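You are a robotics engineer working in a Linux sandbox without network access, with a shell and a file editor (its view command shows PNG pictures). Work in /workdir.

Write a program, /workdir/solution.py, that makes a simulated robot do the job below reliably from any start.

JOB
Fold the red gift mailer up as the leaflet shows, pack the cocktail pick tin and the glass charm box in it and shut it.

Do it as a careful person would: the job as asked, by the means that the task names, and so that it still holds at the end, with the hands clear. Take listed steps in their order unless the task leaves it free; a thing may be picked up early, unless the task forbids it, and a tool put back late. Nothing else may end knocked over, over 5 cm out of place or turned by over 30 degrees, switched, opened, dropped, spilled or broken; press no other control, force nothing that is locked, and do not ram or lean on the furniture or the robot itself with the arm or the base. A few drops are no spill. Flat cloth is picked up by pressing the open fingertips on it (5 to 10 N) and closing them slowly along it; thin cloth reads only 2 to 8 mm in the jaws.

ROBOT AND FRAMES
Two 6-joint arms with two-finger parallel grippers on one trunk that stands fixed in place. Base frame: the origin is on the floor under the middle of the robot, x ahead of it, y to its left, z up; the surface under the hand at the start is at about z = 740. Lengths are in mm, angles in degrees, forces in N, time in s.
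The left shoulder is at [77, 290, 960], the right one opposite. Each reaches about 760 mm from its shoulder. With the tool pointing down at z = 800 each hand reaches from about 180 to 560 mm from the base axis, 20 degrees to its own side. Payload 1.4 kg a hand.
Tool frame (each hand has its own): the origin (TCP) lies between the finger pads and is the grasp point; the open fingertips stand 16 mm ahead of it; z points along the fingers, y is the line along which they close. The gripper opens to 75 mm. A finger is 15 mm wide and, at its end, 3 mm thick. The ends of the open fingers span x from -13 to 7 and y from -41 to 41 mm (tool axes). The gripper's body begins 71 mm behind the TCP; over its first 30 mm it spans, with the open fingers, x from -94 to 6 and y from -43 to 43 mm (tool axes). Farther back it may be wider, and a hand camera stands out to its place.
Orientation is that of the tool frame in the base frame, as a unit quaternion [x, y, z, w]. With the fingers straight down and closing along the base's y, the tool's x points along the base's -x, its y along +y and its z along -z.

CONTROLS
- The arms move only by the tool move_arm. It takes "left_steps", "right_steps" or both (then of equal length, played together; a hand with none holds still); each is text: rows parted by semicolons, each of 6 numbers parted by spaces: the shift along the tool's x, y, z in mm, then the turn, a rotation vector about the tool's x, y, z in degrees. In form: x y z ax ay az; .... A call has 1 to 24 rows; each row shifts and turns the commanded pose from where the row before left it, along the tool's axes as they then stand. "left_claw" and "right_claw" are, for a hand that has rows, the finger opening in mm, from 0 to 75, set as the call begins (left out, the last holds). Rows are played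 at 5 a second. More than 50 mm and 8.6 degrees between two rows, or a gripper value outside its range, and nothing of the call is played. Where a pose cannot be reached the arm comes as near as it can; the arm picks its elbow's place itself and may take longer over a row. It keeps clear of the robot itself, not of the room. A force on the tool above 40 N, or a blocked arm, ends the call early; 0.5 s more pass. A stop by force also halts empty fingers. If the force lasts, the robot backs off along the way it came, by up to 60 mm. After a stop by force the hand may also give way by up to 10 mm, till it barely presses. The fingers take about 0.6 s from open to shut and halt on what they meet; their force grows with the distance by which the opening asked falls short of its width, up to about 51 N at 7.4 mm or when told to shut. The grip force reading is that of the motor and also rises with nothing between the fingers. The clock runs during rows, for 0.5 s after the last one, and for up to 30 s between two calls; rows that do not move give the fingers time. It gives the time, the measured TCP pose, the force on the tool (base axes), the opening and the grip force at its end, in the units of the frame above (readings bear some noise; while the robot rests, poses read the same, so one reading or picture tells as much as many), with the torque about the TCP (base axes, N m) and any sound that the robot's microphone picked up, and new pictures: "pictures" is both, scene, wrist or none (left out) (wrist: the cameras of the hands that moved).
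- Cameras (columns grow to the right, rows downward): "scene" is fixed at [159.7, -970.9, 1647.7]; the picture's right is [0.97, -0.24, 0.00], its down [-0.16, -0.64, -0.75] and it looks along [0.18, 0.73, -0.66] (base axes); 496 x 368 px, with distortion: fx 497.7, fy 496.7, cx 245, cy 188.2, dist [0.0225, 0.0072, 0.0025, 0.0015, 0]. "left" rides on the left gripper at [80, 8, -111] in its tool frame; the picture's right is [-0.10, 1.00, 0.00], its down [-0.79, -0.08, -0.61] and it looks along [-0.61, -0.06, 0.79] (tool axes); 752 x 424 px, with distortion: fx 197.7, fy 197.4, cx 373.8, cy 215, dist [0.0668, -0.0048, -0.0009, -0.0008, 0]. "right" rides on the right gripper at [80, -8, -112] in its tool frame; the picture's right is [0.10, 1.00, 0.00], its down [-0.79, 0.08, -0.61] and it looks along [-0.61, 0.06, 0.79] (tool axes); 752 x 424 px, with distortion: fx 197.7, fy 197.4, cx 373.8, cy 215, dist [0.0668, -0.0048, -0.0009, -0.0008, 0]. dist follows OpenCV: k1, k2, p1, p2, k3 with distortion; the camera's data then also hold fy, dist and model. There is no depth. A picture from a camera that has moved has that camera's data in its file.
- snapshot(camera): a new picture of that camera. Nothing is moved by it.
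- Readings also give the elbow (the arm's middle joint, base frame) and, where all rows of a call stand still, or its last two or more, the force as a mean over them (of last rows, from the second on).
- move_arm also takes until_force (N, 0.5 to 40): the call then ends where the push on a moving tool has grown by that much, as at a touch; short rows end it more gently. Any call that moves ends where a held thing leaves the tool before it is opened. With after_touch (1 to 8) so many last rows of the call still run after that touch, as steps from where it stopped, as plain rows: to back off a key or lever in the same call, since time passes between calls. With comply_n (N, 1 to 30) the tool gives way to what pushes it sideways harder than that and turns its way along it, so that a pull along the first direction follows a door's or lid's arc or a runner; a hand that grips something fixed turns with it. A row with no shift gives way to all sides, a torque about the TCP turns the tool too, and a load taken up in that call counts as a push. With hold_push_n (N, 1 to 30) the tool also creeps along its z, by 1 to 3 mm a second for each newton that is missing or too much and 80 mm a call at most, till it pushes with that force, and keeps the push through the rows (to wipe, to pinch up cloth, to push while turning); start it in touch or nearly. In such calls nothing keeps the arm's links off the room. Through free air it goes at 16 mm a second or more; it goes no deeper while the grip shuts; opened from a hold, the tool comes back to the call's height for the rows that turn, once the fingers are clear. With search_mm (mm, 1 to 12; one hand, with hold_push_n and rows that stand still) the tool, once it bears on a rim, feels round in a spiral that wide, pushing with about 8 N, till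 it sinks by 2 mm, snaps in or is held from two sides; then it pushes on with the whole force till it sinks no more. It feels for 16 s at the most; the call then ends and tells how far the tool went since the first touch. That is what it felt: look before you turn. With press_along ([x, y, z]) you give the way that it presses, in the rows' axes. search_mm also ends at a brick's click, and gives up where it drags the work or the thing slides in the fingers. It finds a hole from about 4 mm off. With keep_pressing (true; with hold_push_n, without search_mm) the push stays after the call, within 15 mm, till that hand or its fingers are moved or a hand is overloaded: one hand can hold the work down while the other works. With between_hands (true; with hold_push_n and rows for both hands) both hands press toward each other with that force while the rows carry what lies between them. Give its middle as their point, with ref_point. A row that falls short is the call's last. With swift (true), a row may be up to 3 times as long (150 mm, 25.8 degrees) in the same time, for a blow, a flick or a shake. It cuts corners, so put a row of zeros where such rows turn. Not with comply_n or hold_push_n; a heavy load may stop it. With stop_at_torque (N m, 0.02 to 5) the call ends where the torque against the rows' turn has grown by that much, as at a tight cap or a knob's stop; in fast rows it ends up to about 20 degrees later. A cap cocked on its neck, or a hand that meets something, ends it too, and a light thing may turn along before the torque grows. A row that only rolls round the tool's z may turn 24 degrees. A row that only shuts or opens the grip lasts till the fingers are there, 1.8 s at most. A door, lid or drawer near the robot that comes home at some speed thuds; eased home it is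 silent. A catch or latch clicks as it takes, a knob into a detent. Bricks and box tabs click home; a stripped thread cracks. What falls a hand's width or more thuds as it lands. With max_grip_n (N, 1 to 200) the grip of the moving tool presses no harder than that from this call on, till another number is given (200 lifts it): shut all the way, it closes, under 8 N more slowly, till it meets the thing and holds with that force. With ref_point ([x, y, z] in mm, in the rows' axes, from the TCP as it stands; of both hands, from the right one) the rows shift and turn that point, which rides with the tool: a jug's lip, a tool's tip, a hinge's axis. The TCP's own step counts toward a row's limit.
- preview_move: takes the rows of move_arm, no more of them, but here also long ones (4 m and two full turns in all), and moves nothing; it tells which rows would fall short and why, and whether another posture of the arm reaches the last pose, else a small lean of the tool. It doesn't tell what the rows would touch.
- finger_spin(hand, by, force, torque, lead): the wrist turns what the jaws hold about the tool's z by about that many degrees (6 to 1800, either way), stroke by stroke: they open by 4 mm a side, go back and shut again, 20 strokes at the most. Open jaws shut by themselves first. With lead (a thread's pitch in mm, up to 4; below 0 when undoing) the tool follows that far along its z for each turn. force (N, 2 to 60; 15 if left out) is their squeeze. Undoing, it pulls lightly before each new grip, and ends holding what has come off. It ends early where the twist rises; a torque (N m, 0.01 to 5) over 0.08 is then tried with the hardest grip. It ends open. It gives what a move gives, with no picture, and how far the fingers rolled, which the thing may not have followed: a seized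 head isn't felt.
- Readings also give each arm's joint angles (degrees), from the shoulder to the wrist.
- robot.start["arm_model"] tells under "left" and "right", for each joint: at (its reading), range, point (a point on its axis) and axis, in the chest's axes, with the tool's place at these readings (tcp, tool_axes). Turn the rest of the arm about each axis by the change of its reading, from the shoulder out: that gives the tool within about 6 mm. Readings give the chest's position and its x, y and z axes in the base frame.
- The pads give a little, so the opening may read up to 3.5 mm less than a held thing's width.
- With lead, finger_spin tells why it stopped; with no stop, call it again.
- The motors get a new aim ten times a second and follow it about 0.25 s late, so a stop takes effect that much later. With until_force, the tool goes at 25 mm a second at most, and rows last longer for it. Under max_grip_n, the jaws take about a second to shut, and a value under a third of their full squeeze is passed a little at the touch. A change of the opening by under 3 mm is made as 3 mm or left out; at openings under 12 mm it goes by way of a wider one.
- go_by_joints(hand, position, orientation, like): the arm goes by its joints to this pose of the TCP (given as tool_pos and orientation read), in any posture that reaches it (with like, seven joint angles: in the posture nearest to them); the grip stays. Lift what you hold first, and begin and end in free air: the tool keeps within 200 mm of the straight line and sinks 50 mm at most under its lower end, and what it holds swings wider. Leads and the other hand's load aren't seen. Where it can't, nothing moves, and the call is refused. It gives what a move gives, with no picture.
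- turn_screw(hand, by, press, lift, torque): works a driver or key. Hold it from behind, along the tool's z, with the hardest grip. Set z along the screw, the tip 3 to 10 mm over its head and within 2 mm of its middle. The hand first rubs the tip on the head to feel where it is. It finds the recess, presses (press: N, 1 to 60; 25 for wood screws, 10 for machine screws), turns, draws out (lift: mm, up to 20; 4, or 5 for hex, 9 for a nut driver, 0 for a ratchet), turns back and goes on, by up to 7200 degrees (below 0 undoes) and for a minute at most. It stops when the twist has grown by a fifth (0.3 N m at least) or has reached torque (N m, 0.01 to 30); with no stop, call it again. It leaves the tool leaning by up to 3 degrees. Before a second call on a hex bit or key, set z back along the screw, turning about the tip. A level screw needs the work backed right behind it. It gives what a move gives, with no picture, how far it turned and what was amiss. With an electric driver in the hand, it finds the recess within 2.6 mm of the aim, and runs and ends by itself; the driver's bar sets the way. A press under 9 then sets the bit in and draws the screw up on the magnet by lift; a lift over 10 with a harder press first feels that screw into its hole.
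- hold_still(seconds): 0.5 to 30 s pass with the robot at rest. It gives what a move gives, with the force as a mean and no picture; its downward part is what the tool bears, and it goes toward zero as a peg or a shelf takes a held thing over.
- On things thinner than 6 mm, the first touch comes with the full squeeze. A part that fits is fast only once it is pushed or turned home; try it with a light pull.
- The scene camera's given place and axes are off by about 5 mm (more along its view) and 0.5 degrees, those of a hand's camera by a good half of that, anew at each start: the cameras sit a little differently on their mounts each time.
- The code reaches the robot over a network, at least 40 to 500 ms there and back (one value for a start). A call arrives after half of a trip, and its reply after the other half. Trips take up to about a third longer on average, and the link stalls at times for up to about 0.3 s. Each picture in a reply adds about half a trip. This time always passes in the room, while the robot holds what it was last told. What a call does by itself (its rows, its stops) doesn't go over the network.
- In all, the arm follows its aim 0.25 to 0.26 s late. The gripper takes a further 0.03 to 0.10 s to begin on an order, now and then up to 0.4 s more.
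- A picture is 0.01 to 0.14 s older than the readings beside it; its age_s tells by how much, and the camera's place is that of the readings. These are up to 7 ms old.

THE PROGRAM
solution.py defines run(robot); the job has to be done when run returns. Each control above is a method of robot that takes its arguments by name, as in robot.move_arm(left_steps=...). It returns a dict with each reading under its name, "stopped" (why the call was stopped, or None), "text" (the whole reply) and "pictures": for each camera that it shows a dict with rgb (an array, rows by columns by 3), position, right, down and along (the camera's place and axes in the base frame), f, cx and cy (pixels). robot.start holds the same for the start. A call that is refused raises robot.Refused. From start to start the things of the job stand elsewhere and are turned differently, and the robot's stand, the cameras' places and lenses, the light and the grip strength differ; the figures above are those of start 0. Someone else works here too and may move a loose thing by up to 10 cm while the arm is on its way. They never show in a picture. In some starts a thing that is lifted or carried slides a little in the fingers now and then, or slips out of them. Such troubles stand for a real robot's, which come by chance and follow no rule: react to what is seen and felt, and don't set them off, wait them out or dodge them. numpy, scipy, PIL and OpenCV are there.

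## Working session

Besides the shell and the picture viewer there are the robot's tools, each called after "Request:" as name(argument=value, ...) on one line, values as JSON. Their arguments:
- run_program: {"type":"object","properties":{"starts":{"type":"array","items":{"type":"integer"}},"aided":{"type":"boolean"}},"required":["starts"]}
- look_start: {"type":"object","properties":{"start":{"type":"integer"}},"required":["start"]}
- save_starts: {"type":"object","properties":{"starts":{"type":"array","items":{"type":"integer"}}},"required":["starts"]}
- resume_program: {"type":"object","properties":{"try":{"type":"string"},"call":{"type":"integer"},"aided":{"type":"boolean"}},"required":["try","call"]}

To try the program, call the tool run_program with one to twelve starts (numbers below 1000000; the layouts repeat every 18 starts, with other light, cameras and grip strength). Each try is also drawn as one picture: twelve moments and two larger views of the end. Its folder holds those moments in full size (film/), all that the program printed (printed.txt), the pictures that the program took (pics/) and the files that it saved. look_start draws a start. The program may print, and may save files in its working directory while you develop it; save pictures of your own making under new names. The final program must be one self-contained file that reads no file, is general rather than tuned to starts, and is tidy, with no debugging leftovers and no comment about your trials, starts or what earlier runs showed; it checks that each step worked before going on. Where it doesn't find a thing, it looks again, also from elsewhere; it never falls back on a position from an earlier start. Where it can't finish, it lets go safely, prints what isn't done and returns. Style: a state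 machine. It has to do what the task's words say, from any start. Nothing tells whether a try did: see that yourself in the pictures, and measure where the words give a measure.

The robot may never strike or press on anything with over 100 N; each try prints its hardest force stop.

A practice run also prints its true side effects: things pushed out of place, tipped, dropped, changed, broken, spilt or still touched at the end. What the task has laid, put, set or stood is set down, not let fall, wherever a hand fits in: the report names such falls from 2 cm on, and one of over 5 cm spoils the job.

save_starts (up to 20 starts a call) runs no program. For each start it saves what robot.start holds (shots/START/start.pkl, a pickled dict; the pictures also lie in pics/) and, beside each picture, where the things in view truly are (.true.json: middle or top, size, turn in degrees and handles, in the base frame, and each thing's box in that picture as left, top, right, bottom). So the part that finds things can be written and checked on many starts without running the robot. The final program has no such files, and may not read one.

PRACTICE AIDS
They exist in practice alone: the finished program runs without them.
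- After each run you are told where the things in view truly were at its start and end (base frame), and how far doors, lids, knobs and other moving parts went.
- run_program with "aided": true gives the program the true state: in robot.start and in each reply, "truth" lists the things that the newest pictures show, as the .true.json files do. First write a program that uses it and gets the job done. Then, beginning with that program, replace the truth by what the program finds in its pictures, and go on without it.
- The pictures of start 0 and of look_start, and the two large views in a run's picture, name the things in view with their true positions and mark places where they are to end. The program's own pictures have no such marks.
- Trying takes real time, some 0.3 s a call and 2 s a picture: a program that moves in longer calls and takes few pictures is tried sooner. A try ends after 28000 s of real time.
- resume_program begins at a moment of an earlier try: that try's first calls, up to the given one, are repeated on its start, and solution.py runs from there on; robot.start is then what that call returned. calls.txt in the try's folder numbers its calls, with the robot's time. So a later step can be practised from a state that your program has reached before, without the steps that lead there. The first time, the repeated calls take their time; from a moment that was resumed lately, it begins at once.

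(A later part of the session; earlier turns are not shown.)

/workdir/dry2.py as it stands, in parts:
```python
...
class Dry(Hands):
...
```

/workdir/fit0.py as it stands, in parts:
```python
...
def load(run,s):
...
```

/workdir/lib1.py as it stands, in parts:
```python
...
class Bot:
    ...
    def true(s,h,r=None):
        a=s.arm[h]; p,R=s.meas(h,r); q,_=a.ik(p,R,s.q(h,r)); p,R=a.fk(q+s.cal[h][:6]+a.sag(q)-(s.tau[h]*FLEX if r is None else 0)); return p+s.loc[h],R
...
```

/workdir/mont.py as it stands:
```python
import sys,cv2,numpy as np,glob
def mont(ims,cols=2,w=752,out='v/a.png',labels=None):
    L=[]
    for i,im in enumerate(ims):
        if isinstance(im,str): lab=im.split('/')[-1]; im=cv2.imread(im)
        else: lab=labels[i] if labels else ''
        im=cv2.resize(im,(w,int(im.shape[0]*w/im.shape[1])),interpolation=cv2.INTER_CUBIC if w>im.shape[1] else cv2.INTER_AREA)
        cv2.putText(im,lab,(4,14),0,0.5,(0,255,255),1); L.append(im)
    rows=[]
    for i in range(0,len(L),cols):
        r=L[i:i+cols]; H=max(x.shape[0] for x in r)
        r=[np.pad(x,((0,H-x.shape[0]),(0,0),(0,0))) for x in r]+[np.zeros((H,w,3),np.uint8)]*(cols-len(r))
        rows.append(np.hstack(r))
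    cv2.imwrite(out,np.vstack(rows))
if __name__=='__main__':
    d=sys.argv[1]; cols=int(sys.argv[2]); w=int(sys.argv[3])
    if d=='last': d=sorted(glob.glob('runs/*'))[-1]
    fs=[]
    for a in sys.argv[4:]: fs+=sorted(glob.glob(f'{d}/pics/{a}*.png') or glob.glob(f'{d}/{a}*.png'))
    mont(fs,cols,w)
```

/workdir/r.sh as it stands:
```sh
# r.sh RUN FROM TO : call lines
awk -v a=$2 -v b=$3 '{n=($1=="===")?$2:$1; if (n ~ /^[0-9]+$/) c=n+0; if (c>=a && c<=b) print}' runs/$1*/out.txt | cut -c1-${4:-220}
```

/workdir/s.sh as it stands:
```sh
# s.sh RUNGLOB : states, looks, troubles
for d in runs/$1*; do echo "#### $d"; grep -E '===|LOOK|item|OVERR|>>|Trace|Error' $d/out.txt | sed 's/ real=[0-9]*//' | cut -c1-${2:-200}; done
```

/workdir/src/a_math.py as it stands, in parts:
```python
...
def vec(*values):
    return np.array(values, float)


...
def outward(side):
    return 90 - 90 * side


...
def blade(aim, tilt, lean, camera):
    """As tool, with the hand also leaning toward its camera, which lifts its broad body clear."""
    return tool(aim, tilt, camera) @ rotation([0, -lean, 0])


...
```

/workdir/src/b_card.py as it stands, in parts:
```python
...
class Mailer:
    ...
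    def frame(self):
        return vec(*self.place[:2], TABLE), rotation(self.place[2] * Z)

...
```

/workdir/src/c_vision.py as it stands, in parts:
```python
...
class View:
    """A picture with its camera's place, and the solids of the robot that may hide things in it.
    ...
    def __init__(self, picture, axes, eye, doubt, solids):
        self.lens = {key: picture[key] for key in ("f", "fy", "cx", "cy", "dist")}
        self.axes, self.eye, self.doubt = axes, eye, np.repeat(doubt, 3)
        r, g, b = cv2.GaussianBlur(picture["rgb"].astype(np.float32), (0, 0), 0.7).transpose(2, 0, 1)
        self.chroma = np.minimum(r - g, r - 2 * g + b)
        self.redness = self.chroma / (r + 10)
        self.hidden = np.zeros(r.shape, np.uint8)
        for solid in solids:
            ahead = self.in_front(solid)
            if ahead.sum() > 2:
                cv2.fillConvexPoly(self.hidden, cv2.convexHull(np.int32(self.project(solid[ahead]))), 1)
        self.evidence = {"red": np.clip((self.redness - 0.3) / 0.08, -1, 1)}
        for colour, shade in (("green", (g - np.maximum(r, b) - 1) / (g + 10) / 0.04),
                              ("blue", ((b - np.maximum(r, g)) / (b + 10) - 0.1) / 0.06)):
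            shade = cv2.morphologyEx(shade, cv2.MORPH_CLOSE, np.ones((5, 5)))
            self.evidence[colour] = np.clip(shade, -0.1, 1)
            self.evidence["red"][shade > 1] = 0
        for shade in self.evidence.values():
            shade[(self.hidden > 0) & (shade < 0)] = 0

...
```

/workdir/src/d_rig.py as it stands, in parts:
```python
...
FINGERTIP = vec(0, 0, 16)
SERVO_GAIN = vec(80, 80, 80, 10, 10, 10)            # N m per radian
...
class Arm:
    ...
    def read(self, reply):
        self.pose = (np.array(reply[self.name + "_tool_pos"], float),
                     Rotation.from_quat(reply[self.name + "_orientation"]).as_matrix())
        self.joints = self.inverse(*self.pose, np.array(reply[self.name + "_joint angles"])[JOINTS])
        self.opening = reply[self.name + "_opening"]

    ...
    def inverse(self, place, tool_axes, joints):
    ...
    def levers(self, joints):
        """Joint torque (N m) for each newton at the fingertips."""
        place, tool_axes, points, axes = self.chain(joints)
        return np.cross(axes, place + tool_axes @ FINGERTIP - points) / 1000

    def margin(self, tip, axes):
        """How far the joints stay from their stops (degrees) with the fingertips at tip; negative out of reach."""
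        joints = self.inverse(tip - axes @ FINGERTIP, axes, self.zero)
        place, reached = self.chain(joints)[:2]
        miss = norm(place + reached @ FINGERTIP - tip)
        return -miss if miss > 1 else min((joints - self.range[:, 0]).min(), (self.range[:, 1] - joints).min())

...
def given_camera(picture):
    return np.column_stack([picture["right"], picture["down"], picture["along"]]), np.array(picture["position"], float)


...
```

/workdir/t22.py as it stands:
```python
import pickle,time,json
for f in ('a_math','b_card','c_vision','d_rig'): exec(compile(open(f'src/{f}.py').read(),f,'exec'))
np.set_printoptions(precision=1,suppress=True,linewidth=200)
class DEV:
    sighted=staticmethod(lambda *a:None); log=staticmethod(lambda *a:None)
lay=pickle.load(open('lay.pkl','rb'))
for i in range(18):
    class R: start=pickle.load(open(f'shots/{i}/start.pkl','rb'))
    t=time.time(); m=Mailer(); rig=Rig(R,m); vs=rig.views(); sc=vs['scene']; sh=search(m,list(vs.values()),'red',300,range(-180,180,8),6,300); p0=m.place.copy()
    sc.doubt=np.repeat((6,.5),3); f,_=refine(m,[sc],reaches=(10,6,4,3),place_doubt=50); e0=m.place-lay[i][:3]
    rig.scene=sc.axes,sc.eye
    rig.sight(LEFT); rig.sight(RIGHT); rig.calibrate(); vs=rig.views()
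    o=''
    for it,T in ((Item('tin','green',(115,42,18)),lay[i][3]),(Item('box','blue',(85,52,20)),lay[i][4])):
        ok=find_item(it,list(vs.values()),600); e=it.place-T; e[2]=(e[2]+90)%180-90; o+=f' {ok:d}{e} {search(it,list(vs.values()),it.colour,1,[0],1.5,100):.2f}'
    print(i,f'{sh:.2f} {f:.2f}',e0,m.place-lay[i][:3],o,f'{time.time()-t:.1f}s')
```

```bash
cd /workdir && sh s.sh 079_start13 | tail -42; sh r.sh 079_start13 245 325
```

```text
  LOOK True err [-5.8  5.7  1.7] llw=0/6 
=== 103 crease_back_wall t=183 [349.2  -1.3 -88.3] bw=25 llw=6
  LOOK True err [-5.9  5.3  1.3] llw=0/6 
=== 125 crease_back_wall t=241 [343.1  -0.7 -89.7] bw=140 llw=6
=== 125 lift_front_wall t=241 [343.1  -0.7 -89.7] bw=140 llw=6
  LOOK True err [-5.9  5.7  1.2] llw=0/5 
=== 136 lift_front_wall t=259 [373.1   0.7 -87.8] bw=140 llw=5
  LOOK True err [-5.8  6.4  1.2] llw=0/5 
=== 146 lift_front_wall t=276 [382.2  -3.6 -90.8] bw=140 llw=5
  LOOK True err [-9.1  5.9  1.3] llw=0/5 base 20/21
  LOOK True err [-6.2  6.   1.4] llw=0/5 
=== 162 lift_front_wall t=313 [382.8  -3.  -90.6] fw=44 bw=67 llw=5
=== 162 crease_front_wall t=313 [382.8  -3.  -90.6] fw=44 bw=67 llw=5
  LOOK True err [-5.2  5.8  1.4] llw=0/5 
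=== 187 crease_front_wall t=372 [384.8  -3.2 -90.6] fw=84 bw=67 llw=5
=== 187 fold_ears t=372 [384.8  -3.2 -90.6] fw=84 bw=67 llw=5
  LOOK True err [-5.   5.9  1.4] llw=0/5 
=== 205 fold_ears t=408 [385.   -3.1 -90.6] fw=84 bw=66 llw=5 rbe=79
  LOOK True err [-6.   6.2  1.4] llw=0/5 
=== 223 fold_ears t=443 [384.   -2.8 -90.6] fw=84 bw=67 lbe=80 llw=5 rbe=79
  LOOK True err [-5.5  7.1  1. ] llw=0/5 
=== 238 fold_ears t=479 [385.5  -1.9 -90. ] fw=84 bw=67 lbe=80 llw=5 rfe=86 rbe=79
  LOOK True err [-5.4  6.   1.4] llw=0/5 
=== 253 fold_ears t=515 [386.6  -3.  -90.6] fw=85 bw=67 lfe=86 lbe=80 llw=5 rfe=86 rbe=79
=== 253 lift_outer_walls t=515 [386.6  -3.  -90.6] fw=85 bw=67 lfe=86 lbe=80 llw=5 rfe=86 rbe=79
  LOOK True err [-5.3  6.   1.1] llw=0/5 
=== 271 lift_outer_walls t=550 [390.7   5.  -88.9] fw=85 bw=68 lfe=86 lbe=79 llw=5 rfe=86 rbe=79 row=22
  LOOK True err [-5.7  5.4  1.6] llw=0/5 
=== 290 lift_outer_walls t=587 [397.3  -1.6 -89.4] fw=85 bw=69 lfe=86 lbe=79 low=22 llw=5 rfe=86 rbe=79 row=21
=== 290 lock_side_walls t=587 [397.3  -1.6 -89.4] fw=85 bw=69 lfe=86 lbe=79 low=22 llw=5 rfe=86 rbe=79 row=21
  LOOK True err [-8.4  4.5  2.1] llw=0/5 
  LOOK True err [-3.6  7.2  2.3] llw=0/5 rwt=91/38 riw=94/67 
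=== 326 lock_side_walls t=652 [402.4   2.2 -88.7] fw=85 bw=82 lfe=86 lbe=79 low=20 llw=5 rfe=86 rbe=80 row=51 rwt=38 riw=67
  LOOK True err [-6.9  5.3  1.8] llw=0/5 
  LOOK True err [-3.5  5.6  2.5] llw=0/5 rwt=118/38 riw=95/67 
=== 361 lock_side_walls t=715 [405.5   8.6 -86.5] fw=85 bw=75 lfe=86 lbe=79 low=19 llw=5 rfe=86 rbe=79 row=19 rwt=38 riw=67
  LOOK True err [-7.9  6.6  1.9] llw=0/5 
  LOOK True err [-3.9  5.1  2.5] llw=0/5 rwt=63/33 riw=34/61 
=== 397 lock_side_walls t=781 [411.1  10.1 -85.5] fw=85 bw=82 lfe=86 lbe=79 low=19 llw=5 rfe=86 rbe=79 row=19 rwt=33 riw=61
  LOOK True err [-7.2  6.9  2.1] llw=0/5 
  LOOK True err [-4.9  7.6  2.4] llw=0/5 rwt=8/33 riw=89/62 
=== 433 lock_side_walls t=846 [413.1  13.6 -84.6] fw=85 bw=82 lfe=86 lbe=79 low=19 llw=5 rfe=86 rbe=79 row=19 rwt=33 riw=62
245 fold_front_ear:1014 L(-122 -56 38)e(1 -1 0)o36 M(7 5 y-2)
246 fold_front_ear:1015 L(-121 -43 39)e(-2 -1 1)o3 fw=88 lfe=29 M(7 6 y-2)
247 fold_front_ear:1016 L(-58 -41 40)e(4 1 2)o3 lfe=148 M(7 7 y-2)
248 wait:671<fold_front_ear:1017 L(-58 -41 40)e(3 1 2)o3 R(164 -7 5)e(2 2 1)o40 M(7 7 y-2)
249 fold_front_ear:1018 L(-90 -23 40)e(1 2 1)o3 lfe=88 M(7 7 y-2)
250 claw:631<fold_front_ear:1019 L(-91 -23 40)e(0 2 1)o24 fw=85 M(7 7 y-2)
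251 fold_front_ear:1020 L(-165 -29 106)e(0 1 1)o24 M(7 7 y-2)
252 lift:668<fold_front_ear:1021 R(165 -3 99)e(1 3 4)o40 M(7 7 y-2)
253 stand_by:775 L(-248 -27 152)e(-2 3 2)o75 R(246 -29 152)e(1 1 2)o75 M(7 7 y-2)
  LOOK True err [-5.4  6.   1.4] llw=0/5 
=== 253 fold_ears t=515 real=608 [386.6  -3.  -90.6] fw=85 bw=67 lfe=86 lbe=80 llw=5 rfe=86 rbe=79
=== 253 lift_outer_walls t=515 real=608 [386.6  -3.  -90.6] fw=85 bw=67 lfe=86 lbe=80 llw=5 rfe=86 rbe=79
254 pinch_front_wall:1027 L(-72 -57 103)e(2 1 2)o36 M(6 6 y-1)
255 pinch_front_wall:1029 L(-61 -57 75)e(3 1 2)o36 M(6 6 y-1)
256 pinch_front_wall:1029 L(-63 -59 73)e(1 -1 -1)o36 M(6 6 y-1)
257 pinch_front_wall:1030 L(-54 -59 37)e(-2 -1 -1)o36 M(6 6 y-1)
258 claw:631<pinch_front_wall:1031 L(-53 -58 36)e(-1 -1 -1)o3 fw=89 M(5 8 y-1)
259 reach_under_side:1070 R(247 -23 30)e(2 2 0)o0 M(5 8 y-1)
260 reach_under_side:1072 L(-55 -47 75)e(-1 2 0)o3 fw=75 M(6 12 y-1 t19)
261 reach_under_side:1073 R(239 -24 11)e(-1 1 1)o0 M(6 12 y-1 t19)
262 reach_under_side:1074 R(214 -23 8)e(4 2 0)o0 M(1 12 y0 t19)
263 reach_under_side:1075 L(-58 -58 36)e(-5 -1 0)o3 R(209 -20 14)e(2 2 -2)o0 fw=90 row=8 rwt=5 riw=4 M(-2 9 y1)
264 hold_by_front_wall:1037 L(-58 -58 36)e(-5 -1 0)o3 M(-2 9 y1)
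265 hold_by_front_wall:1038 L(-56 -59 36)e(-3 -2 0)o3 M(-2 9 y1)
266 crease_outer_wall:1081 R(149 -1 96)e(-2 -1 3)o0 row=52 rwt=8 riw=8 M(-2 10 y1)
267 crease_outer_wall:1082 R(257 -22 111)e(2 3 1)o0 rwt=1 riw=1 M(-2 10 y1)
268 release_front_wall:1042 L(-59 -58 37)e(-3 1 1)o3 M(-2 9 y1)
269 claw:631<release_front_wall:1043 L(-59 -58 36)e(-3 1 0)o24 fw=85 M(-2 9 y1)
270 release_front_wall:1044 L(-154 -57 125)e(-4 -2 0)o24 row=22 M(-2 9 y1)
271 stand_by:775 L(-249 -31 151)e(-3 1 1)o75 R(245 -25 153)e(1 2 3)o75 M(-2 9 y1)
  LOOK True err [-5.3  6.   1.1] llw=0/5 
=== 271 lift_outer_walls t=550 real=664 [390.7   5.  -88.9] fw=85 bw=68 lfe=86 lbe=79 llw=5 rfe=86 rbe=79 row=22
272 pinch_front_wall:1027 R(73 -58 101)e(-1 0 0)o36 M(6 5 y-1)
273 pinch_front_wall:1029 R(62 -59 73)e(-2 0 -1)o36 M(6 5 y-1)
274 pinch_front_wall:1029 R(62 -58 73)e(-2 0 0)o36 M(6 5 y-1)
275 pinch_front_wall:1030 R(53 -57 38)e(1 0 1)o36 M(6 5 y-1)
276 claw:631<pinch_front_wall:1031 R(53 -57 37)e(1 0 0)o3 fw=88 M(8 9 y-2)
277 reach_under_side:1070 L(-249 -26 31)e(-4 -1 1)o0 M(8 9 y-2)
278 reach_under_side:1072 R(54 -46 75)e(1 2 0)o3 fw=74 M(7 12 y-2 t19)
279 reach_under_side:1073 L(-240 -27 10)e(0 -2 0)o0 M(7 12 y-2 t19)
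280 reach_under_side:1073 L(-240 -28 9)e(0 -3 -1)o0 M(7 12 y-2 t19)
281 reach_under_side:1074 L(-213 -26 5)e(-3 -1 -3)o0 M(10 12 y-2 t19)
282 reach_under_side:1075 L(-210 -23 13)e(-3 -1 -3)o0 R(56 -55 36)e(3 1 0)o3 fw=90 low=9 lwt=5 liw=4 M(12 11 y-3)
283 hold_by_front_wall:1037 R(56 -55 36)e(3 1 0)o3 M(12 11 y-3)
284 hold_by_front_wall:1038 R(55 -53 37)e(3 3 0)o3 M(12 11 y-3)
285 crease_outer_wall:1081 L(-150 -1 94)e(0 -1 1)o0 low=51 lwt=9 liw=8 M(13 11 y-3)
286 crease_outer_wall:1082 L(-257 -24 111)e(-2 1 1)o0 lwt=1 liw=1 M(13 11 y-3)
287 release_front_wall:1042 R(58 -53 36)e(3 0 -1)o3 M(12 11 y-2)
288 claw:631<release_front_wall:1043 R(58 -52 36)e(3 1 0)o24 fw=85 M(12 12 y-2)
289 release_front_wall:1044 R(151 -53 129)e(1 2 4)o24 low=22 M(12 12 y-2)
290 stand_by:775 L(-245 -24 153)e(-1 2 3)o75 R(250 -33 152)e(3 2 2)o75 M(12 12 y-2)
  LOOK True err [-5.7  5.4  1.6] llw=0/5 
=== 290 lift_outer_walls t=587 real=723 [397.3  -1.6 -89.4] fw=85 bw=69 lfe=86 lbe=79 low=22 llw=5 rfe=86 rbe=79 row=21
=== 290 lock_side_walls t=587 real=723 [397.3  -1.6 -89.4] fw=85 bw=69 lfe=86 lbe=79 low=22 llw=5 rfe=86 rbe=79 row=21
291 pinch_front_wall:1027 L(-74 -59 103)e(0 0 2)o36 M(5 6 y-2)
292 pinch_front_wall:1029 L(-64 -58 74)e(0 0 1)o36 M(5 6 y-2)
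293 pinch_front_wall:1030 L(-53 -58 38)e(-1 0 0)o36 M(5 6 y-2)
294 claw:631<pinch_front_wall:1031 L(-53 -58 36)e(-1 -1 -1)o3 fw=89 M(4 9 y-2)
295 hold_by_front_wall:1037 L(-54 -56 36)e(-1 1 0)o3 M(4 9 y-2)
296 hold_by_front_wall:1038 L(-52 -56 36)e(1 0 0)o3 M(4 9 y-2)
297 push_back_wall:1053 R(103 134 117)e(1 -2 4)o0 M(4 9 y-2)
298 push_back_wall:1055 R(106 91 137)e(4 3 4)o0 bw=82 M(4 9 y-2)
299 push_back_wall:1056 R(227 1 132)e(2 1 2)o0 M(4 9 y-2)
300 take_pictures:675 L(-52 -56 36)e(1 0 0)o3 R(227 0 132)e(2 0 2)o0 M(4 9 y-2)
  LOOK True err [-8.4  4.5  2.1] llw=0/5 
301 roll_inner_wall:1091 R(252 -17 38)e(2 -1 4)o0 M(5 8 y-2)
302 roll_inner_wall:1093 R(204 -16 25)e(2 0 3)o0 M(5 8 y-2)
303 roll_inner_wall:1096 R(193 -8 58)e(0 1 5)o0 row=32 M(5 8 y-2)
304 roll_inner_wall:1096 R(173 -2 80)e(-1 -2 4)o20 row=47 rwt=6 riw=5 M(5 8 y-2)
305 roll_inner_wall:1096 R(150 1 92)e(-1 1 5)o44 bw=79 rbe=83 row=66 M(5 8 y-2)
306 roll_inner_wall:1096 R(124 2 94)e(-2 2 6)o66 rbe=88 row=85 M(5 8 y-2)
307 roll_inner_wall:1103 R(109 0 90)e(-1 0 3)o66 row=90 rwt=10 riw=9 M(5 8 y-2)
308 roll_inner_wall:1103 R(97 2 84)e(-1 2 3)o66 rwt=24 riw=13 M(5 8 y-2)
309 roll_inner_wall:1103 R(87 2 75)e(-2 2 2)o66 rbe=92 rwt=42 M(5 8 y-2)
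310 roll_inner_wall:1103 R(82 2 65)e(-2 2 2)o66 rwt=61 M(5 8 y-2)
311 roll_inner_wall:1103 R(80 2 52)e(1 2 0)o62 rwt=68 riw=33 M(5 8 y-2)
312 roll_inner_wall:1103 R(74 3 45)e(-1 3 2)o54 row=88 rwt=74 riw=40 M(5 8 y-2)
313 roll_inner_wall:1103 R(72 2 34)e(-2 2 0)o46 riw=58 M(5 8 y-2)
314 roll_inner_wall:1103 R(73 1 26)e(-2 1 3)o38 rwt=69 riw=75 M(5 8 y-2)
315 roll_inner_wall:1103 R(78 2 16)e(-3 2 2)o28 rwt=66 riw=93 M(5 8 y-2)
316 roll_inner_wall:1108 R(88 2 15)e(-1 2 2)o9 riw=112 M(5 7 y-2)
317 claw:631<roll_inner_wall:1112 R(87 1 15)e(-2 1 2)o10 M(5 7 y-2)
318 roll_inner_wall:1115 R(86 2 15)e(-1 1 0)o9 bw=82 M(5 7 y-2)
319 roll_inner_wall:1115 R(86 -1 7)e(0 -3 -8)o9 M(5 7 y-2)
320 roll_inner_wall:1116 R(87 -2 5)e(1 -1 -3)o9 M(5 7 y-2)
321 claw:631<roll_inner_wall:1117 R(87 -2 5)e(1 -1 -3)o30 rwt=63 riw=107 M(5 7 y-2)
322 roll_inner_wall:1118 R(171 -28 119)e(1 2 4)o30 row=51 rwt=38 riw=67 M(5 7 y-2)
323 release_front_wall:1042 L(-54 -56 36)e(-2 0 0)o3 M(5 8 y-2)
324 claw:631<release_front_wall:1043 L(-53 -56 36)e(-1 0 0)o24 fw=85 M(5 8 y-2)
325 release_front_wall:1044 L(-151 -54 127)e(-1 1 2)o24 rbe=80 M(5 8 y-2)
```

```bash
cd /workdir && grep -h -B1 'claw.*<pinch_front_wall' runs/079_start0/out.txt | cut -c1-150; grep -h calibration runs/079*/out.txt | cut -c1-175; sh r.sh 079_start0 293 364 | grep -v pinch_front; ls runs/079_start10/pics | head -20
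```

```text
254 pinch_front_wall:1030 L(-51 -56 37)e(1 0 0)o36 M(2 -2 y-1)
255 claw:631<pinch_front_wall:1031 L(-52 -57 34)e(0 -1 -3)o2 fw=91 M(1 -1 y0)
--
272 pinch_front_wall:1030 R(53 -54 36)e(1 2 -2)o36 M(3 -2 y0)
273 claw:631<pinch_front_wall:1031 R(54 -54 34)e(2 2 -4)o3 fw=91 M(6 2 y-1)
--
291 pinch_front_wall:1030 L(-55 -68 33)e(-3 -7 -4)o36 M(1 -2 y0)
292 claw:631<pinch_front_wall:1031 L(-52 -64 34)e(0 -3 -3)o3 fw=82 M(2 -3 y0)
--
336 pinch_front_wall:1030 R(55 -53 39)e(3 2 2)o35 M(9 -3 y-1)
337 claw:631<pinch_front_wall:1031 R(54 -53 37)e(2 2 0)o3 fw=90 M(10 2 y-1)
calibration [ 0.2 -0.3  0.1 -1.1  0.4  1.3 -0.9 -0.5  2.2 -0.2 -0.4  0. ] [ 0.4 -1.   1.3 -2.6 -0.1  1.  -0.   0.6  2.8  0.3 -0.4 -0. ] [ 2.2 10.3  0.7] [1.7 2.2 1.9 1.8]
calibration [-0.3 -0.1  0.1 -0.9  0.7  1.  -2.6  0.1  2.6  0.1 -0.7 -0. ] [ 0.5 -0.   0.2 -2.1  0.1  0.6 -1.9  0.9  4.7  0.1 -0.6 -0.1] [4.7 2.1 0.3] [1.8 1.9 2.7 2.9 2.4 2.9 
calibration [ 0.4 -0.7  0.3 -1.9  0.6 -2.8  0.5  0.4  1.  -0.2  0.   0. ] [-0.6 -0.3 -0.7  1.3 -0.7  1.8 -0.3  0.4  0.1  0.1 -0.2 -0. ] [ 9.1  4.2 -0.5] [1.8 1.6 1.7 1.5]
calibration [-1.2  0.7 -0.9  3.5 -0.8 -1.7 -0.6  0.4 -0.3 -0.2 -0.  -0. ] [ 1.6 -1.2  1.3 -1.8  0.7 -2.4  0.1  0.9  1.5  0.1 -0.3 -0.1] [-1.   4.6  0.7] [1.5 1.9 1.2 1.7]
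calibration [-1.6  0.2  0.1  3.  -0.6 -1.4  0.9 -0.5 -1.1 -0.2 -0.1  0.1] [ 1.8 -0.5  0.5 -1.4  1.  -3.   0.1  1.   1.6 -0.1 -0.4 -0.1] [-0.5  1.8  0.7] [2.  2.  2.3 2.6 1.6 3
calibration [ 0.2 -1.3  1.2 -1.7 -1.9  2.4  0.5 -0.   1.2 -0.1 -0.2 -0. ] [-0.5 -0.5  1.   1.2  1.2 -0.   0.3 -0.3 -0.7 -0.  -0.   0. ] [-4.  -8.  -0.9] [1.6 2.2 2.  1.8]
calibration [ 0.9 -0.5  0.7 -1.6 -1.2  2.7 -1.7 -0.2  1.3 -0.2 -0.7 -0. ] [-1.1 -0.2  0.8  1.4  1.2 -0.2 -1.6 -0.1  0.1  0.  -0.   0. ] [ 3.3 -2.  -0.3] [3.5 3.1 1.9 1.6 2.4 3
293 hold_by_front_wall:1037 L(-53 -57 34)e(0 -1 0)o3 fw=90 M(2 -3 y0)
294 hold_by_front_wall:1038 L(-52 -56 34)e(0 0 0)o3 M(2 -3 y0)
295 push_back_wall:1053 R(104 137 114)e(2 1 1)o0 M(2 -3 y0)
296 push_back_wall:1055 R(108 93 132)e(6 5 -1)o0 bw=83 M(2 -3 y0)
297 push_back_wall:1056 R(230 3 130)e(5 3 0)o0 M(2 -3 y0)
298 take_pictures:675 L(-52 -56 35)e(0 1 0)o3 R(230 2 129)e(5 2 -1)o0 M(2 -3 y0)
  LOOK True err [3.  1.3 1. ] l=-24/1 lbe=84/80 
299 roll_inner_wall:1091 R(253 -16 34)e(2 1 -1)o0 M(1 -3 y-1)
300 roll_inner_wall:1093 R(203 -16 21)e(2 0 -2)o0 M(1 -3 y-1)
301 roll_inner_wall:1096 R(193 -6 53)e(1 3 -1)o0 row=32 M(1 -3 y-1)
302 roll_inner_wall:1096 R(172 1 77)e(-2 1 1)o20 row=48 rwt=6 riw=5 M(1 -3 y-1)
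303 roll_inner_wall:1096 R(151 2 89)e(-1 2 2)o44 rbe=84 row=66 M(1 -3 y-1)
304 roll_inner_wall:1096 R(125 4 90)e(-1 4 2)o66 bw=80 rbe=88 row=85 M(1 -3 y-1)
305 roll_inner_wall:1103 R(108 3 88)e(-2 3 1)o66 row=90 rwt=11 riw=9 M(1 -3 y-1)
306 roll_inner_wall:1103 R(99 4 82)e(1 4 1)o66 rwt=23 riw=13 M(1 -3 y-1)
307 roll_inner_wall:1103 R(89 3 74)e(0 3 1)o66 rwt=42 M(1 -3 y-1)
308 roll_inner_wall:1103 R(85 3 66)e(1 3 3)o66 rwt=54 riw=17 M(1 -3 y-1)
309 roll_inner_wall:1103 R(82 3 52)e(3 3 0)o62 rbe=91 rwt=62 riw=36 M(1 -3 y-1)
310 roll_inner_wall:1103 R(72 1 42)e(-3 1 -1)o54 rwt=75 M(1 -3 y-1)
311 roll_inner_wall:1103 R(71 0 34)e(-2 0 1)o46 rwt=82 riw=45 M(1 -3 y-1)
312 roll_inner_wall:1103 R(74 0 24)e(-2 0 1)o38 riw=61 M(1 -3 y-1)
313 roll_inner_wall:1103 R(78 -1 15)e(-3 -1 1)o28 riw=76 M(1 -3 y-1)
314 roll_inner_wall:1108 R(89 -1 14)e(0 -1 1)o9 bw=83 rwt=72 riw=109 M(1 -3 y-1)
315 claw:631<roll_inner_wall:1112 R(89 -1 14)e(0 -1 1)o10 M(1 -3 y-1)
316 roll_inner_wall:1115 R(87 0 14)e(-1 1 0)o9 M(1 -3 y-1)
317 roll_inner_wall:1115 R(86 0 8)e(-1 0 -6)o9 rwt=75 riw=105 M(1 -3 y-1)
318 roll_inner_wall:1116 R(87 -1 6)e(1 -1 -1)o9 M(1 -3 y-1)
319 claw:631<roll_inner_wall:1117 R(85 2 7)e(-1 2 -1)o30 M(1 -3 y-1)
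320 roll_inner_wall:1118 R(174 -25 115)e(4 5 0)o30 M(1 -3 y-1)
321 release_front_wall:1042 L(-54 -57 34)e(0 -2 -1)o3 M(1 -3 y-1)
322 claw:631<release_front_wall:1043 L(-53 -56 34)e(1 -1 -1)o24 M(1 -2 y-1)
323 release_front_wall:1044 L(-150 -53 123)e(0 2 -2)o24 M(1 -2 y-1)
324 stand_by:775 L(-246 -28 150)e(0 2 0)o75 R(247 -43 146)e(3 3 -4)o75 M(1 -2 y-1)
  LOOK True err [2.6 8.9 1.7] lbe=84/80 rbe=85/90 row=42/90 rwt=95/75 riw=90/104 
=== 324 lock_side_walls t=801 real=1001 [408.6   8.9 -87.3] fw=91 bw=83 lfe=87 lbe=80 low=20 rfe=90 rbe=90 row=90 rwt=75 riw=104
325 press_rim:1124 R(94 -6 98)e(-1 2 0)o0 M(9 -3 y-2)
326 press_rim:1125 R(87 -9 75)e(0 -1 -1)o0 M(9 -3 y-2)
327 press_rim:1125 R(89 -9 73)e(2 -1 -3)o0 M(9 -3 y-2)
328 press_rim:1126 R(90 -11 64)e(3 -3 -2)o0 M(9 -3 y-2)
329 press_rim:1130 R(90 -11 64)e(0 1 0)o0 fw=87 rwt=80 riw=99 M(9 -3 y-2) >> ['heard: click, click']
330 lift:668<press_rim:1131 R(89 -6 106)e(-1 4 2)o0 bw=88 M(9 -3 y-1)
331 press_rim:1132 R(191 -15 125)e(1 5 0)o0 M(9 -3 y-1)
332 stand_by:775 L(-242 -26 150)e(1 2 0)o75 R(251 -47 149)e(4 3 -1)o74 M(9 -3 y-1)
  LOOK True err [2.4 8.6 0.5] tf=-6/-0 lbe=84/80 rbe=85/90 rwt=100/80 riw=88/99 
=== 332 lock_side_walls t=819 real=1017 [408.4   8.6 -87.5] fw=88 bw=88 lfe=87 lbe=80 low=20 rfe=90 rbe=90 row=90 rwt=80 riw=99
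338 hold_by_front_wall:1037 R(55 -53 38)e(1 3 1)o3 M(10 2 y-1 t1)
339 hold_by_front_wall:1038 R(54 -52 39)e(0 4 1)o3 M(10 2 y-1 t1)
340 push_back_wall:1053 L(-100 14 131)e(2 -4 2)o0 M(10 2 y-1 t1)
341 push_back_wall:1055 L(-100 27 130)e(2 0 -2)o0 l=-1 llw=-2 M(10 2 y-1)
342 push_back_wall:1056 L(-228 2 128)e(-3 2 -2)o0 M(10 2 y-1)
343 take_pictures:675 L(-228 2 128)e(-3 2 -2)o0 R(54 -52 39)e(0 4 1)o3 M(10 2 y-1)
  LOOK True err [4.2 5.6 0.8] rfe=85/90 rbe=85/90 
344 roll_inner_wall:1091 L(-248 -17 34)e(3 0 -1)o0 low=20 M(5 -4 y-1)
345 roll_inner_wall:1093 L(-201 -18 22)e(1 -2 -2)o0 M(5 -4 y-1)
346 roll_inner_wall:1096 L(-189 -8 56)e(3 1 2)o0 low=32 M(5 -4 y-1)
347 roll_inner_wall:1096 L(-170 -4 79)e(4 -4 3)o20 lbe=84 low=48 lwt=6 liw=5 M(5 -4 y-1)
348 roll_inner_wall:1096 L(-147 -2 90)e(4 -2 3)o44 lbe=87 low=68 M(5 -4 y-1)
349 roll_inner_wall:1096 L(-121 -1 92)e(4 -1 4)o66 low=87 M(5 -4 y-1)
350 roll_inner_wall:1103 L(-106 -1 88)e(5 -1 1)o66 lfe=90 lbe=90 low=90 lwt=12 liw=10 M(5 -4 y-1)
351 roll_inner_wall:1103 L(-95 0 83)e(3 0 2)o66 lwt=27 liw=13 M(5 -4 y-1)
352 roll_inner_wall:1103 L(-86 0 74)e(3 0 1)o66 lwt=46 M(5 -4 y-1)
353 roll_inner_wall:1103 L(-81 0 63)e(2 0 0)o66 lwt=66 M(5 -4 y-1)
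354 roll_inner_wall:1103 L(-84 0 49)e(-4 0 -2)o62 low=85 lwt=94 M(5 -4 y-1)
355 roll_inner_wall:1103 L(-79 1 46)e(-4 1 3)o54 lwt=90 liw=24 M(5 -4 y-1)
356 roll_inner_wall:1103 L(-72 2 36)e(2 2 3)o46 lwt=85 liw=42 M(5 -4 y-1)
357 roll_inner_wall:1103 L(-74 2 24)e(2 2 2)o38 low=89 lwt=98 liw=45 M(5 -4 y-1)
358 roll_inner_wall:1103 L(-78 1 16)e(4 1 2)o29 liw=60 M(5 -4 y-1)
359 roll_inner_wall:1108 L(-80 1 16)e(9 1 3)o22 lwt=90 liw=74 M(6 -5 y-1)
360 claw:631<roll_inner_wall:1117 L(-86 2 16)e(3 2 3)o60 lwt=80 liw=100 M(5 -3 y-1)
361 roll_inner_wall:1118 L(-168 -27 117)e(2 3 2)o60 M(5 -3 y-1)
362 release_front_wall:1042 R(54 -52 43)e(3 7 4)o3 M(8 4 y-1 t1) >> ['heard: click, click']
363 claw:631<release_front_wall:1043 R(53 -52 43)e(3 6 5)o24 M(9 4 y-1)
364 release_front_wall:1044 R(154 -53 124)e(4 2 -1)o24 M(9 4 y-1)
000_left.json
000_left.png
000_right.json
000_right.png
000_scene.json
000_scene.png
001_left.json
001_left.png
001_right.json
001_right.png
001_scene.json
001_scene.png
002_left.json
002_left.png
002_right.json
002_right.png
002_scene.json
002_scene.png
003_left.json
003_left.png
```

```bash
cd /workdir && python3 mont.py runs/079_start10 2 752 003_left 002_left 002_right 002_scene
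```

```text
(no output)
```

View /workdir/v/a.png

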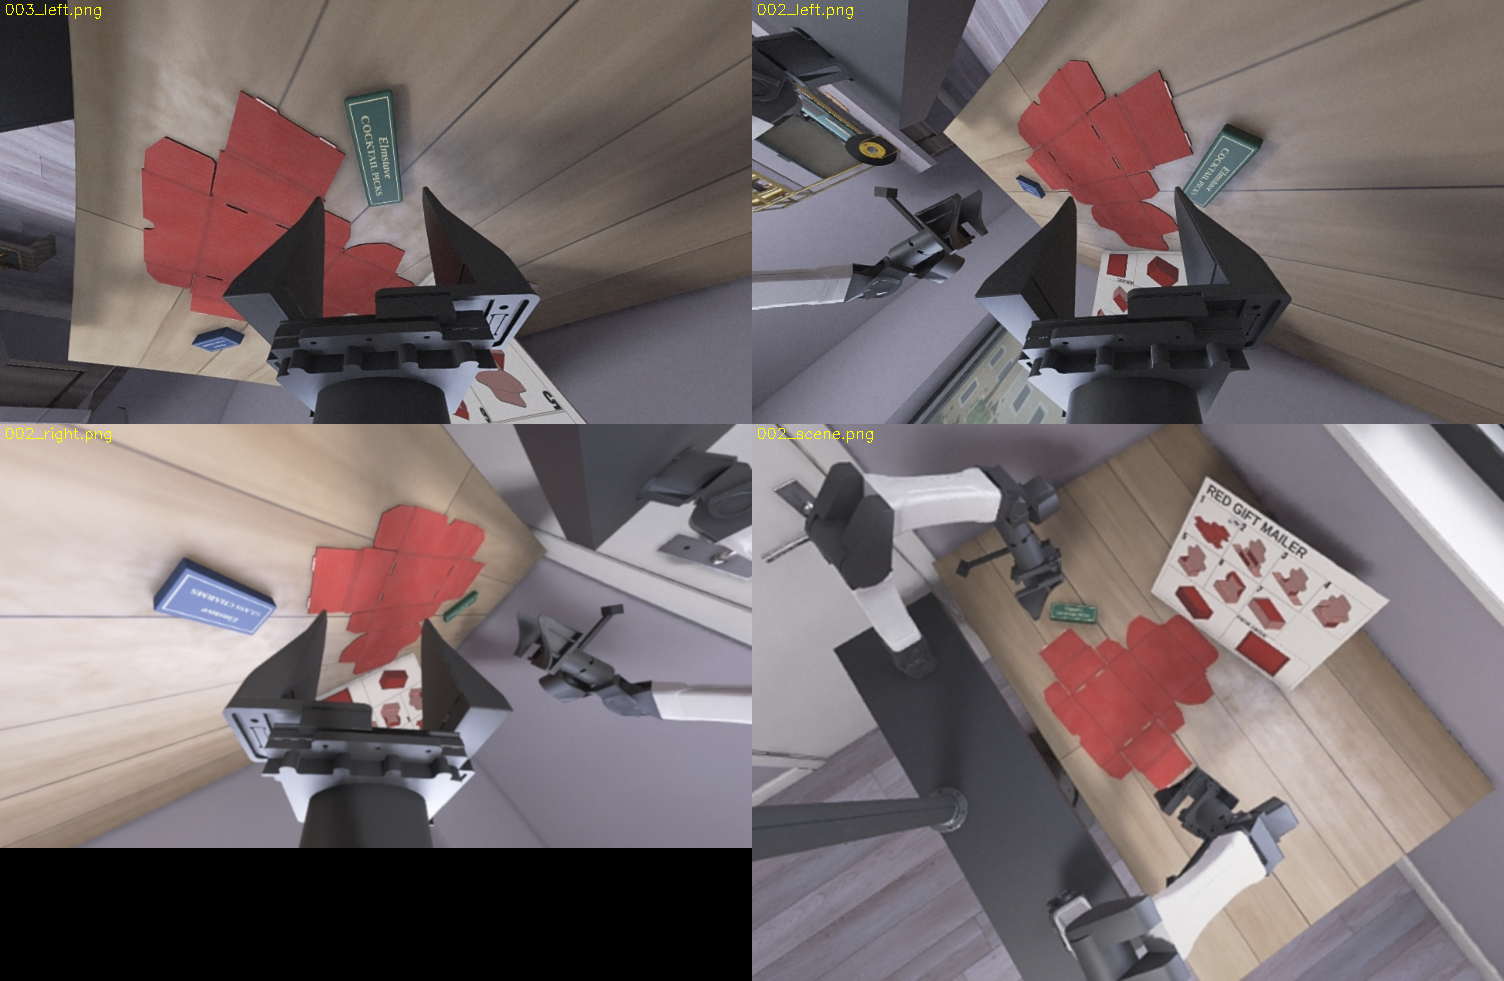

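```bash
cd /workdir && cat > t26.py <<'E'
exec(open('dry2.py').read().split('def find_item')[0])
import json
rows={'green':[],'blue':[]}
for i in range(18):
    st=pickle.load(open(f'shots/{i}/start.pkl','rb')); T={}
    for f in glob.glob(f'shots/{i}/pics/*.true.json'):
        j=json.load(open(f)); j=j if isinstance(j,list) else j.get('things',j)
        for t in j: T[t['name']]=t
    for cam,p in st['pictures'].items():
        im=p['rgb'].astype(float); v=View(p,*given_camera(p),(1,1),[])
        for name,col in (('cocktail pick tin','green'),('glass charm box','blue')):
            j=json.load(open(f'shots/{i}/pics/000_{cam}.true.json')); j=j if isinstance(j,list) else j.get('things',j)
            t=[t for t in j if t['name']==name]
            if not t: continue
            k=[k for k in t[0] if 'box' in k][0]; l,tp,r,b=[int(x) for x in t[0][k]]
            px=im[max(tp,0):b+1,max(l,0):r+1].reshape(-1,3)
            if len(px)<30: continue
            sc=(px[:,1]-px[:,0])/(px[:,1]+10) if col=='green' else (px[:,2]-px[:,0])/(px[:,2]+10)
            m=np.median(px[sc>np.percentile(sc,75)],0); rows[col].append((i,cam,m))
for col,r in rows.items():
    a=np.array([m for _,_,m in r]); R,G,B=a.T
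    print(col,len(a))
    for nm,x in (('(g-r)/g',(G-R)/(G+10)),('(g-b)/g',(G-B)/(G+10)),('(b-g)/b',(B-G)/(B+10)),('(b-r)/b',(B-R)/(B+10)),('g',G)):
        print(' ',nm,np.round(np.percentile(x,[0,5,10,25,50,75,90,100]),2).tolist())
im=cv2.imread('runs/079_start10/pics/003_left.png')[...,::-1]; print(np.median(im[110:190,385:392].reshape(-1,3),0),np.median(im[110:190,450:490].reshape(-1,3),0))
E
python3 t26.py
```

```text
Traceback (most recent call last):
  File "/workdir/t26.py", line 15, in <module>
    k=[k for k in t[0] if 'box' in k][0]; l,tp,r,b=[int(x) for x in t[0][k]]
      ~~~~~~~~~~~~~~~~~~~~~~~~~~~~~~~^^^
IndexError: list index out of range
```

```bash
cd /workdir && python3 -c "
import json; j=json.load(open('shots/3/pics/000_left.true.json')); print(str(j)[:900])"; sed -i "s/k=\[k for k in t\[0\] if 'box' in k\]\[0\]/k=[k for k in t[0] if isinstance(t[0][k],list) and len(t[0][k])==4][0]/" t26.py; python3 t26.py
```

```text
{'time_s': 0.0, 'things': [{'name': 'red gift mailer', 'centre': [371.0, 92.0, 741.0], 'size': [186.0, 113.0, 3.0], 'yaw': -125.0, 'tilt': 0, 'foot_top_z': [740.0, 743.0], 'box': [-38, 119, 157, 228]}, {'name': 'cocktail pick tin', 'centre': [424.0, 456.0, 749.0], 'size': [115.0, 42.0, 18.0], 'yaw': -92.0, 'tilt': 0, 'foot_top_z': [740.0, 758.0], 'box': [275, 195, 340, 217]}, {'name': 'red gift mailer inside', 'top': [374.0, 89.0, 743.0], 'size': [142.0, 86.0], 'yaw': -125.0}, {'name': 'glass charm box', 'centre': [438.0, -262.0, 750.0], 'size': [85.0, 52.0, 20.0], 'yaw': -17.0, 'tilt': 0, 'foot_top_z': [740.0, 760.0]}, {'name': 'red gift mailer left front ear', 'centre': [366.0, 236.0, 741.0], 'handles': [[380.0, 249.0, 741.0]], 'moves': 'turns', 'axis': [0.82, -0.57, 0.0], 'pivot': [350.0, 216.0, 741.0], 'now': -0.0, 'shut_open': [90.0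, 0.0], 'box': [151, 159, 193, 198]}, {'name': 'redTraceback (most recent call last):
  File "/workdir/t26.py", line 15, in <module>
    k=[k for k in t[0] if isinstance(t[0][k],list) and len(t[0][k])==4][0]; l,tp,r,b=[int(x) for x in t[0][k]]
      ~~~~~~~~~~~~~~~~~~~~~~~~~~~~~~~~~~~~~~~~~~~~~~~~~~~~~~~~~~~~~~~~~^^^
IndexError: list index out of range
```

```bash
cd /workdir && sed -i "s/t=\[t for t in j if t\['name'\]==name\]/t=[t for t in j if t['name']==name and 'box' in t]/" t26.py; python3 t26.py
```

```text
green 48
  (g-r)/g [-0.01, 0.13, 0.15, 0.19, 0.23, 0.26, 0.29, 0.32]
  (g-b)/g [-0.01, 0.0, 0.02, 0.06, 0.08, 0.1, 0.12, 0.22]
  (b-g)/b [-0.28, -0.17, -0.14, -0.11, -0.09, -0.06, -0.02, 0.01]
  (b-r)/b [-0.07, 0.04, 0.07, 0.13, 0.16, 0.2, 0.23, 0.29]
  g [62.5, 77.22, 84.4, 96.75, 105.0, 123.25, 139.3, 151.0]
blue 51
  (g-r)/g [-0.04, 0.06, 0.06, 0.09, 0.13, 0.15, 0.16, 0.2]
  (g-b)/g [-0.47, -0.44, -0.43, -0.4, -0.36, -0.3, -0.23, -0.11]
  (b-g)/b [0.1, 0.17, 0.18, 0.23, 0.26, 0.29, 0.3, 0.32]
  (b-r)/b [0.06, 0.22, 0.25, 0.3, 0.36, 0.39, 0.41, 0.45]
  g [48.0, 102.0, 109.0, 127.0, 138.0, 148.5, 160.0, 204.5]
[76. 96. 96.] [114. 107. 106.]
```

```bash
cd /workdir && python3 - <<'E'
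p='src/c_vision.py'; s=open(p).read()
s=s.replace("""        for colour, shade in (("green", (g - np.maximum(r, b) - 1) / (g + 10) / 0.04),
                              ("blue", ((b - np.maximum(r, g)) / (b + 10) - 0.1) / 0.06)):
""","""        blueness, greenness = (b - np.maximum(r, g)) / (b + 10) - 0.1, (g - r) / (g + 10) - 0.06
        for colour, shade in (("green", np.minimum(greenness, -blueness) / 0.06), ("blue", blueness / 0.06)):
""")
open(p,'w').write(s)
E
python3 t22.py 2>&1 | cut -c1-170 | tail -22
cat > t27.py <<'E'
exec(open('dry2.py').read())
d=Dry(); m=d.mailer; m.place=vec(320,0,-90); o,fr=m.frame()
for tilt in (0,10,15,20,25):
  for lean in (22,10):
    out=[]
    for s in (1,):
      for v in (-25,85):
        a=d.arms[s]; ax=fr@blade(270,tilt,lean,outward(s)); tip=o+fr@vec(s*130,v,3); j=a.inverse(tip-ax@FINGERTIP,ax,a.zero); L=a.levers(j); C=fr.T@(L.T@(L/SERVO_GAIN[:,None]))@fr*1000
        out.append('Czu/Czz %.2f Czv/Czz %.2f Czz %.1f margin %.0f'%(C[2,0]/C[2,2],C[2,1]/C[2,2],C[2,2],a.margin(tip,ax)))
    print(tilt,lean,out)
E
python3 t27.py
```

```text
0 0.81 1.00 [-2.2 -9.8 -0. ] [ 4.4 -1.3  0.5]  1[ 2. -9. -1.] 0.89 1[ 3. -3.  2.] 0.97 0.9s
1 0.82 0.97 [5.5 2.7 0.6] [-7.4  0.2  0.8]  1[-16.5   2.    7. ] 0.78 1[-7. -1.  2.] 0.91 0.8s
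2 0.78 1.00 [-7.5 -1.8  0. ] [-0.2  1.   1.2]  1[-25.   6.  -5.] 0.74 1[3. 2. 5.] 0.91 0.8s
3 0.88 1.00 [-3.8 -0.9  0. ] [-2.5 -3.5 -0.4]  1[-4.  5.  0.] 0.82 1[-9.5 -0.5 -2. ] 0.96 0.7s
4 0.75 0.99 [3.9 0.5 0.5] [5.7 1.4 0.6]  1[ 0.5 -5.   1. ] 0.91 1[-1.5  2.   0. ] 0.80 0.8s
5 0.91 1.00 [ 0.5 -6.4  0.4] [-5.8 -0.1 -0. ]  1[-8. -3.  3.] 0.87 1[-6.5 -5.   3. ] 0.76 0.7s
6 0.73 1.00 [-10.8  -3.2  -0.2] [ 4.7 -2.8  0.5]  1[-8. -9.  0.] 0.93 1[ 5. -3.  2.] 0.89 0.9s
7 0.85 1.00 [-11.1  -1.2  -0.5] [ 2.4 -1.6 -0.5]  1[-1.5  4.  -7. ] 0.63 1[-4. -3.  3.] 0.88 0.7s
8 0.87 1.00 [-3.4  4.8  0.1] [ 4.1  0.6 -0. ]  1[-4. -4.  6.] 0.84 1[-1.   6.5  3. ] 0.97 0.8s
9 0.72 1.00 [-11.4  -2.4   0.4] [ 6.3 -2.4 -0.4]  1[-3.5 -3.  -4. ] 0.81 1[-1.5 -2.  -2. ] 0.91 0.8s
10 0.76 1.00 [-8.9 -2.4  0.2] [ 0.1 -1.8  0.2]  1[-7.5 -2.  -1. ] 0.92 1[-6. -5. -2.] 0.89 0.9s
11 0.76 1.00 [ 4.2 -4.2  0.3] [ 1.2 -1.4 -0. ]  1[-3.5  5.  -1. ] 0.88 1[-1.5  5.  -1. ] 0.95 0.8s
12 0.80 1.00 [-5.6 -5.4  0.1] [-6.9  0.1  0.2]  1[-11.  -7.  -1.] 0.91 1[-12.5  -7.    2. ] 0.83 0.8s
13 0.84 0.99 [-4.9 -1.1 -0.1] [-5.2  3.7  0.5]  1[-17.   6.   8.] 0.76 1[-8.5  7.   0. ] 0.85 0.8s
14 0.85 1.00 [-12.6  -8.3  -0.8] [-6.9  0.9 -0.5]  1[-12.  -3.   0.] 0.93 1[-15.5  -3.   10. ] 0.87 0.8s
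15 0.89 1.00 [-10.1  -0.4   0.5] [-1.5 -3.4  0.3]  1[-1.  0. -1.] 0.80 1[-6.  1. -1.] 0.90 0.8s
16 0.89 1.00 [ 1.5  5.1 -0.3] [-3.8  4.   0.7]  1[-13.5  -1.   -3. ] 0.81 1[-5.  8.  2.] 0.92 0.8s
17 0.83 1.00 [-8.7  0.2  0.1] [ 0.8  1.  -0.1]  1[-0.5  0.   1. ] 0.86 1[-5. -2.  1.] 0.89 0.8s
0 22 ['Czu/Czz -1.16 Czv/Czz 1.34 Czz 1.4 margin 37', 'Czu/Czz -0.63 Czv/Czz 0.99 Czz 2.3 margin 52']
0 10 ['Czu/Czz -0.71 Czv/Czz 1.15 Czz 1.2 margin 45', 'Czu/Czz -0.36 Czv/Czz 0.88 Czz 2.1 margin 56']
10 22 ['Czu/Czz -0.90 Czv/Czz 0.53 Czz 1.3 margin 48', 'Czu/Czz -0.50 Czv/Czz 0.44 Czz 2.2 margin 47']
10 10 ['Czu/Czz -0.33 Czv/Czz 0.24 Czz 1.3 margin 55', 'Czu/Czz -0.18 Czv/Czz 0.30 Czz 2.2 margin 40']
15 22 ['Czu/Czz -0.70 Czv/Czz 0.07 Czz 1.4 margin 53', 'Czu/Czz -0.41 Czv/Czz 0.15 Czz 2.4 margin 39']
15 10 ['Czu/Czz -0.16 Czv/Czz -0.17 Czz 1.4 margin 50', 'Czu/Czz -0.10 Czv/Czz 0.02 Czz 2.4 margin 32']
20 22 ['Czu/Czz -0.51 Czv/Czz -0.28 Czz 1.6 margin 51', 'Czu/Czz -0.32 Czv/Czz -0.09 Czz 2.6 margin 31']
20 10 ['Czu/Czz -0.03 Czv/Czz -0.47 Czz 1.7 margin 44', 'Czu/Czz -0.04 Czv/Czz -0.20 Czz 2.6 margin 24']
25 22 ['Czu/Czz -0.35 Czv/Czz -0.51 Czz 1.9 margin 44', 'Czu/Czz -0.24 Czv/Czz -0.26 Czz 2.9 margin 23']
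25 10 ['Czu/Czz 0.05 Czv/Czz -0.63 Czz 2.0 margin 37', 'Czu/Czz 0.01 Czv/Czz -0.35 Czz 3.0 margin 16']
```

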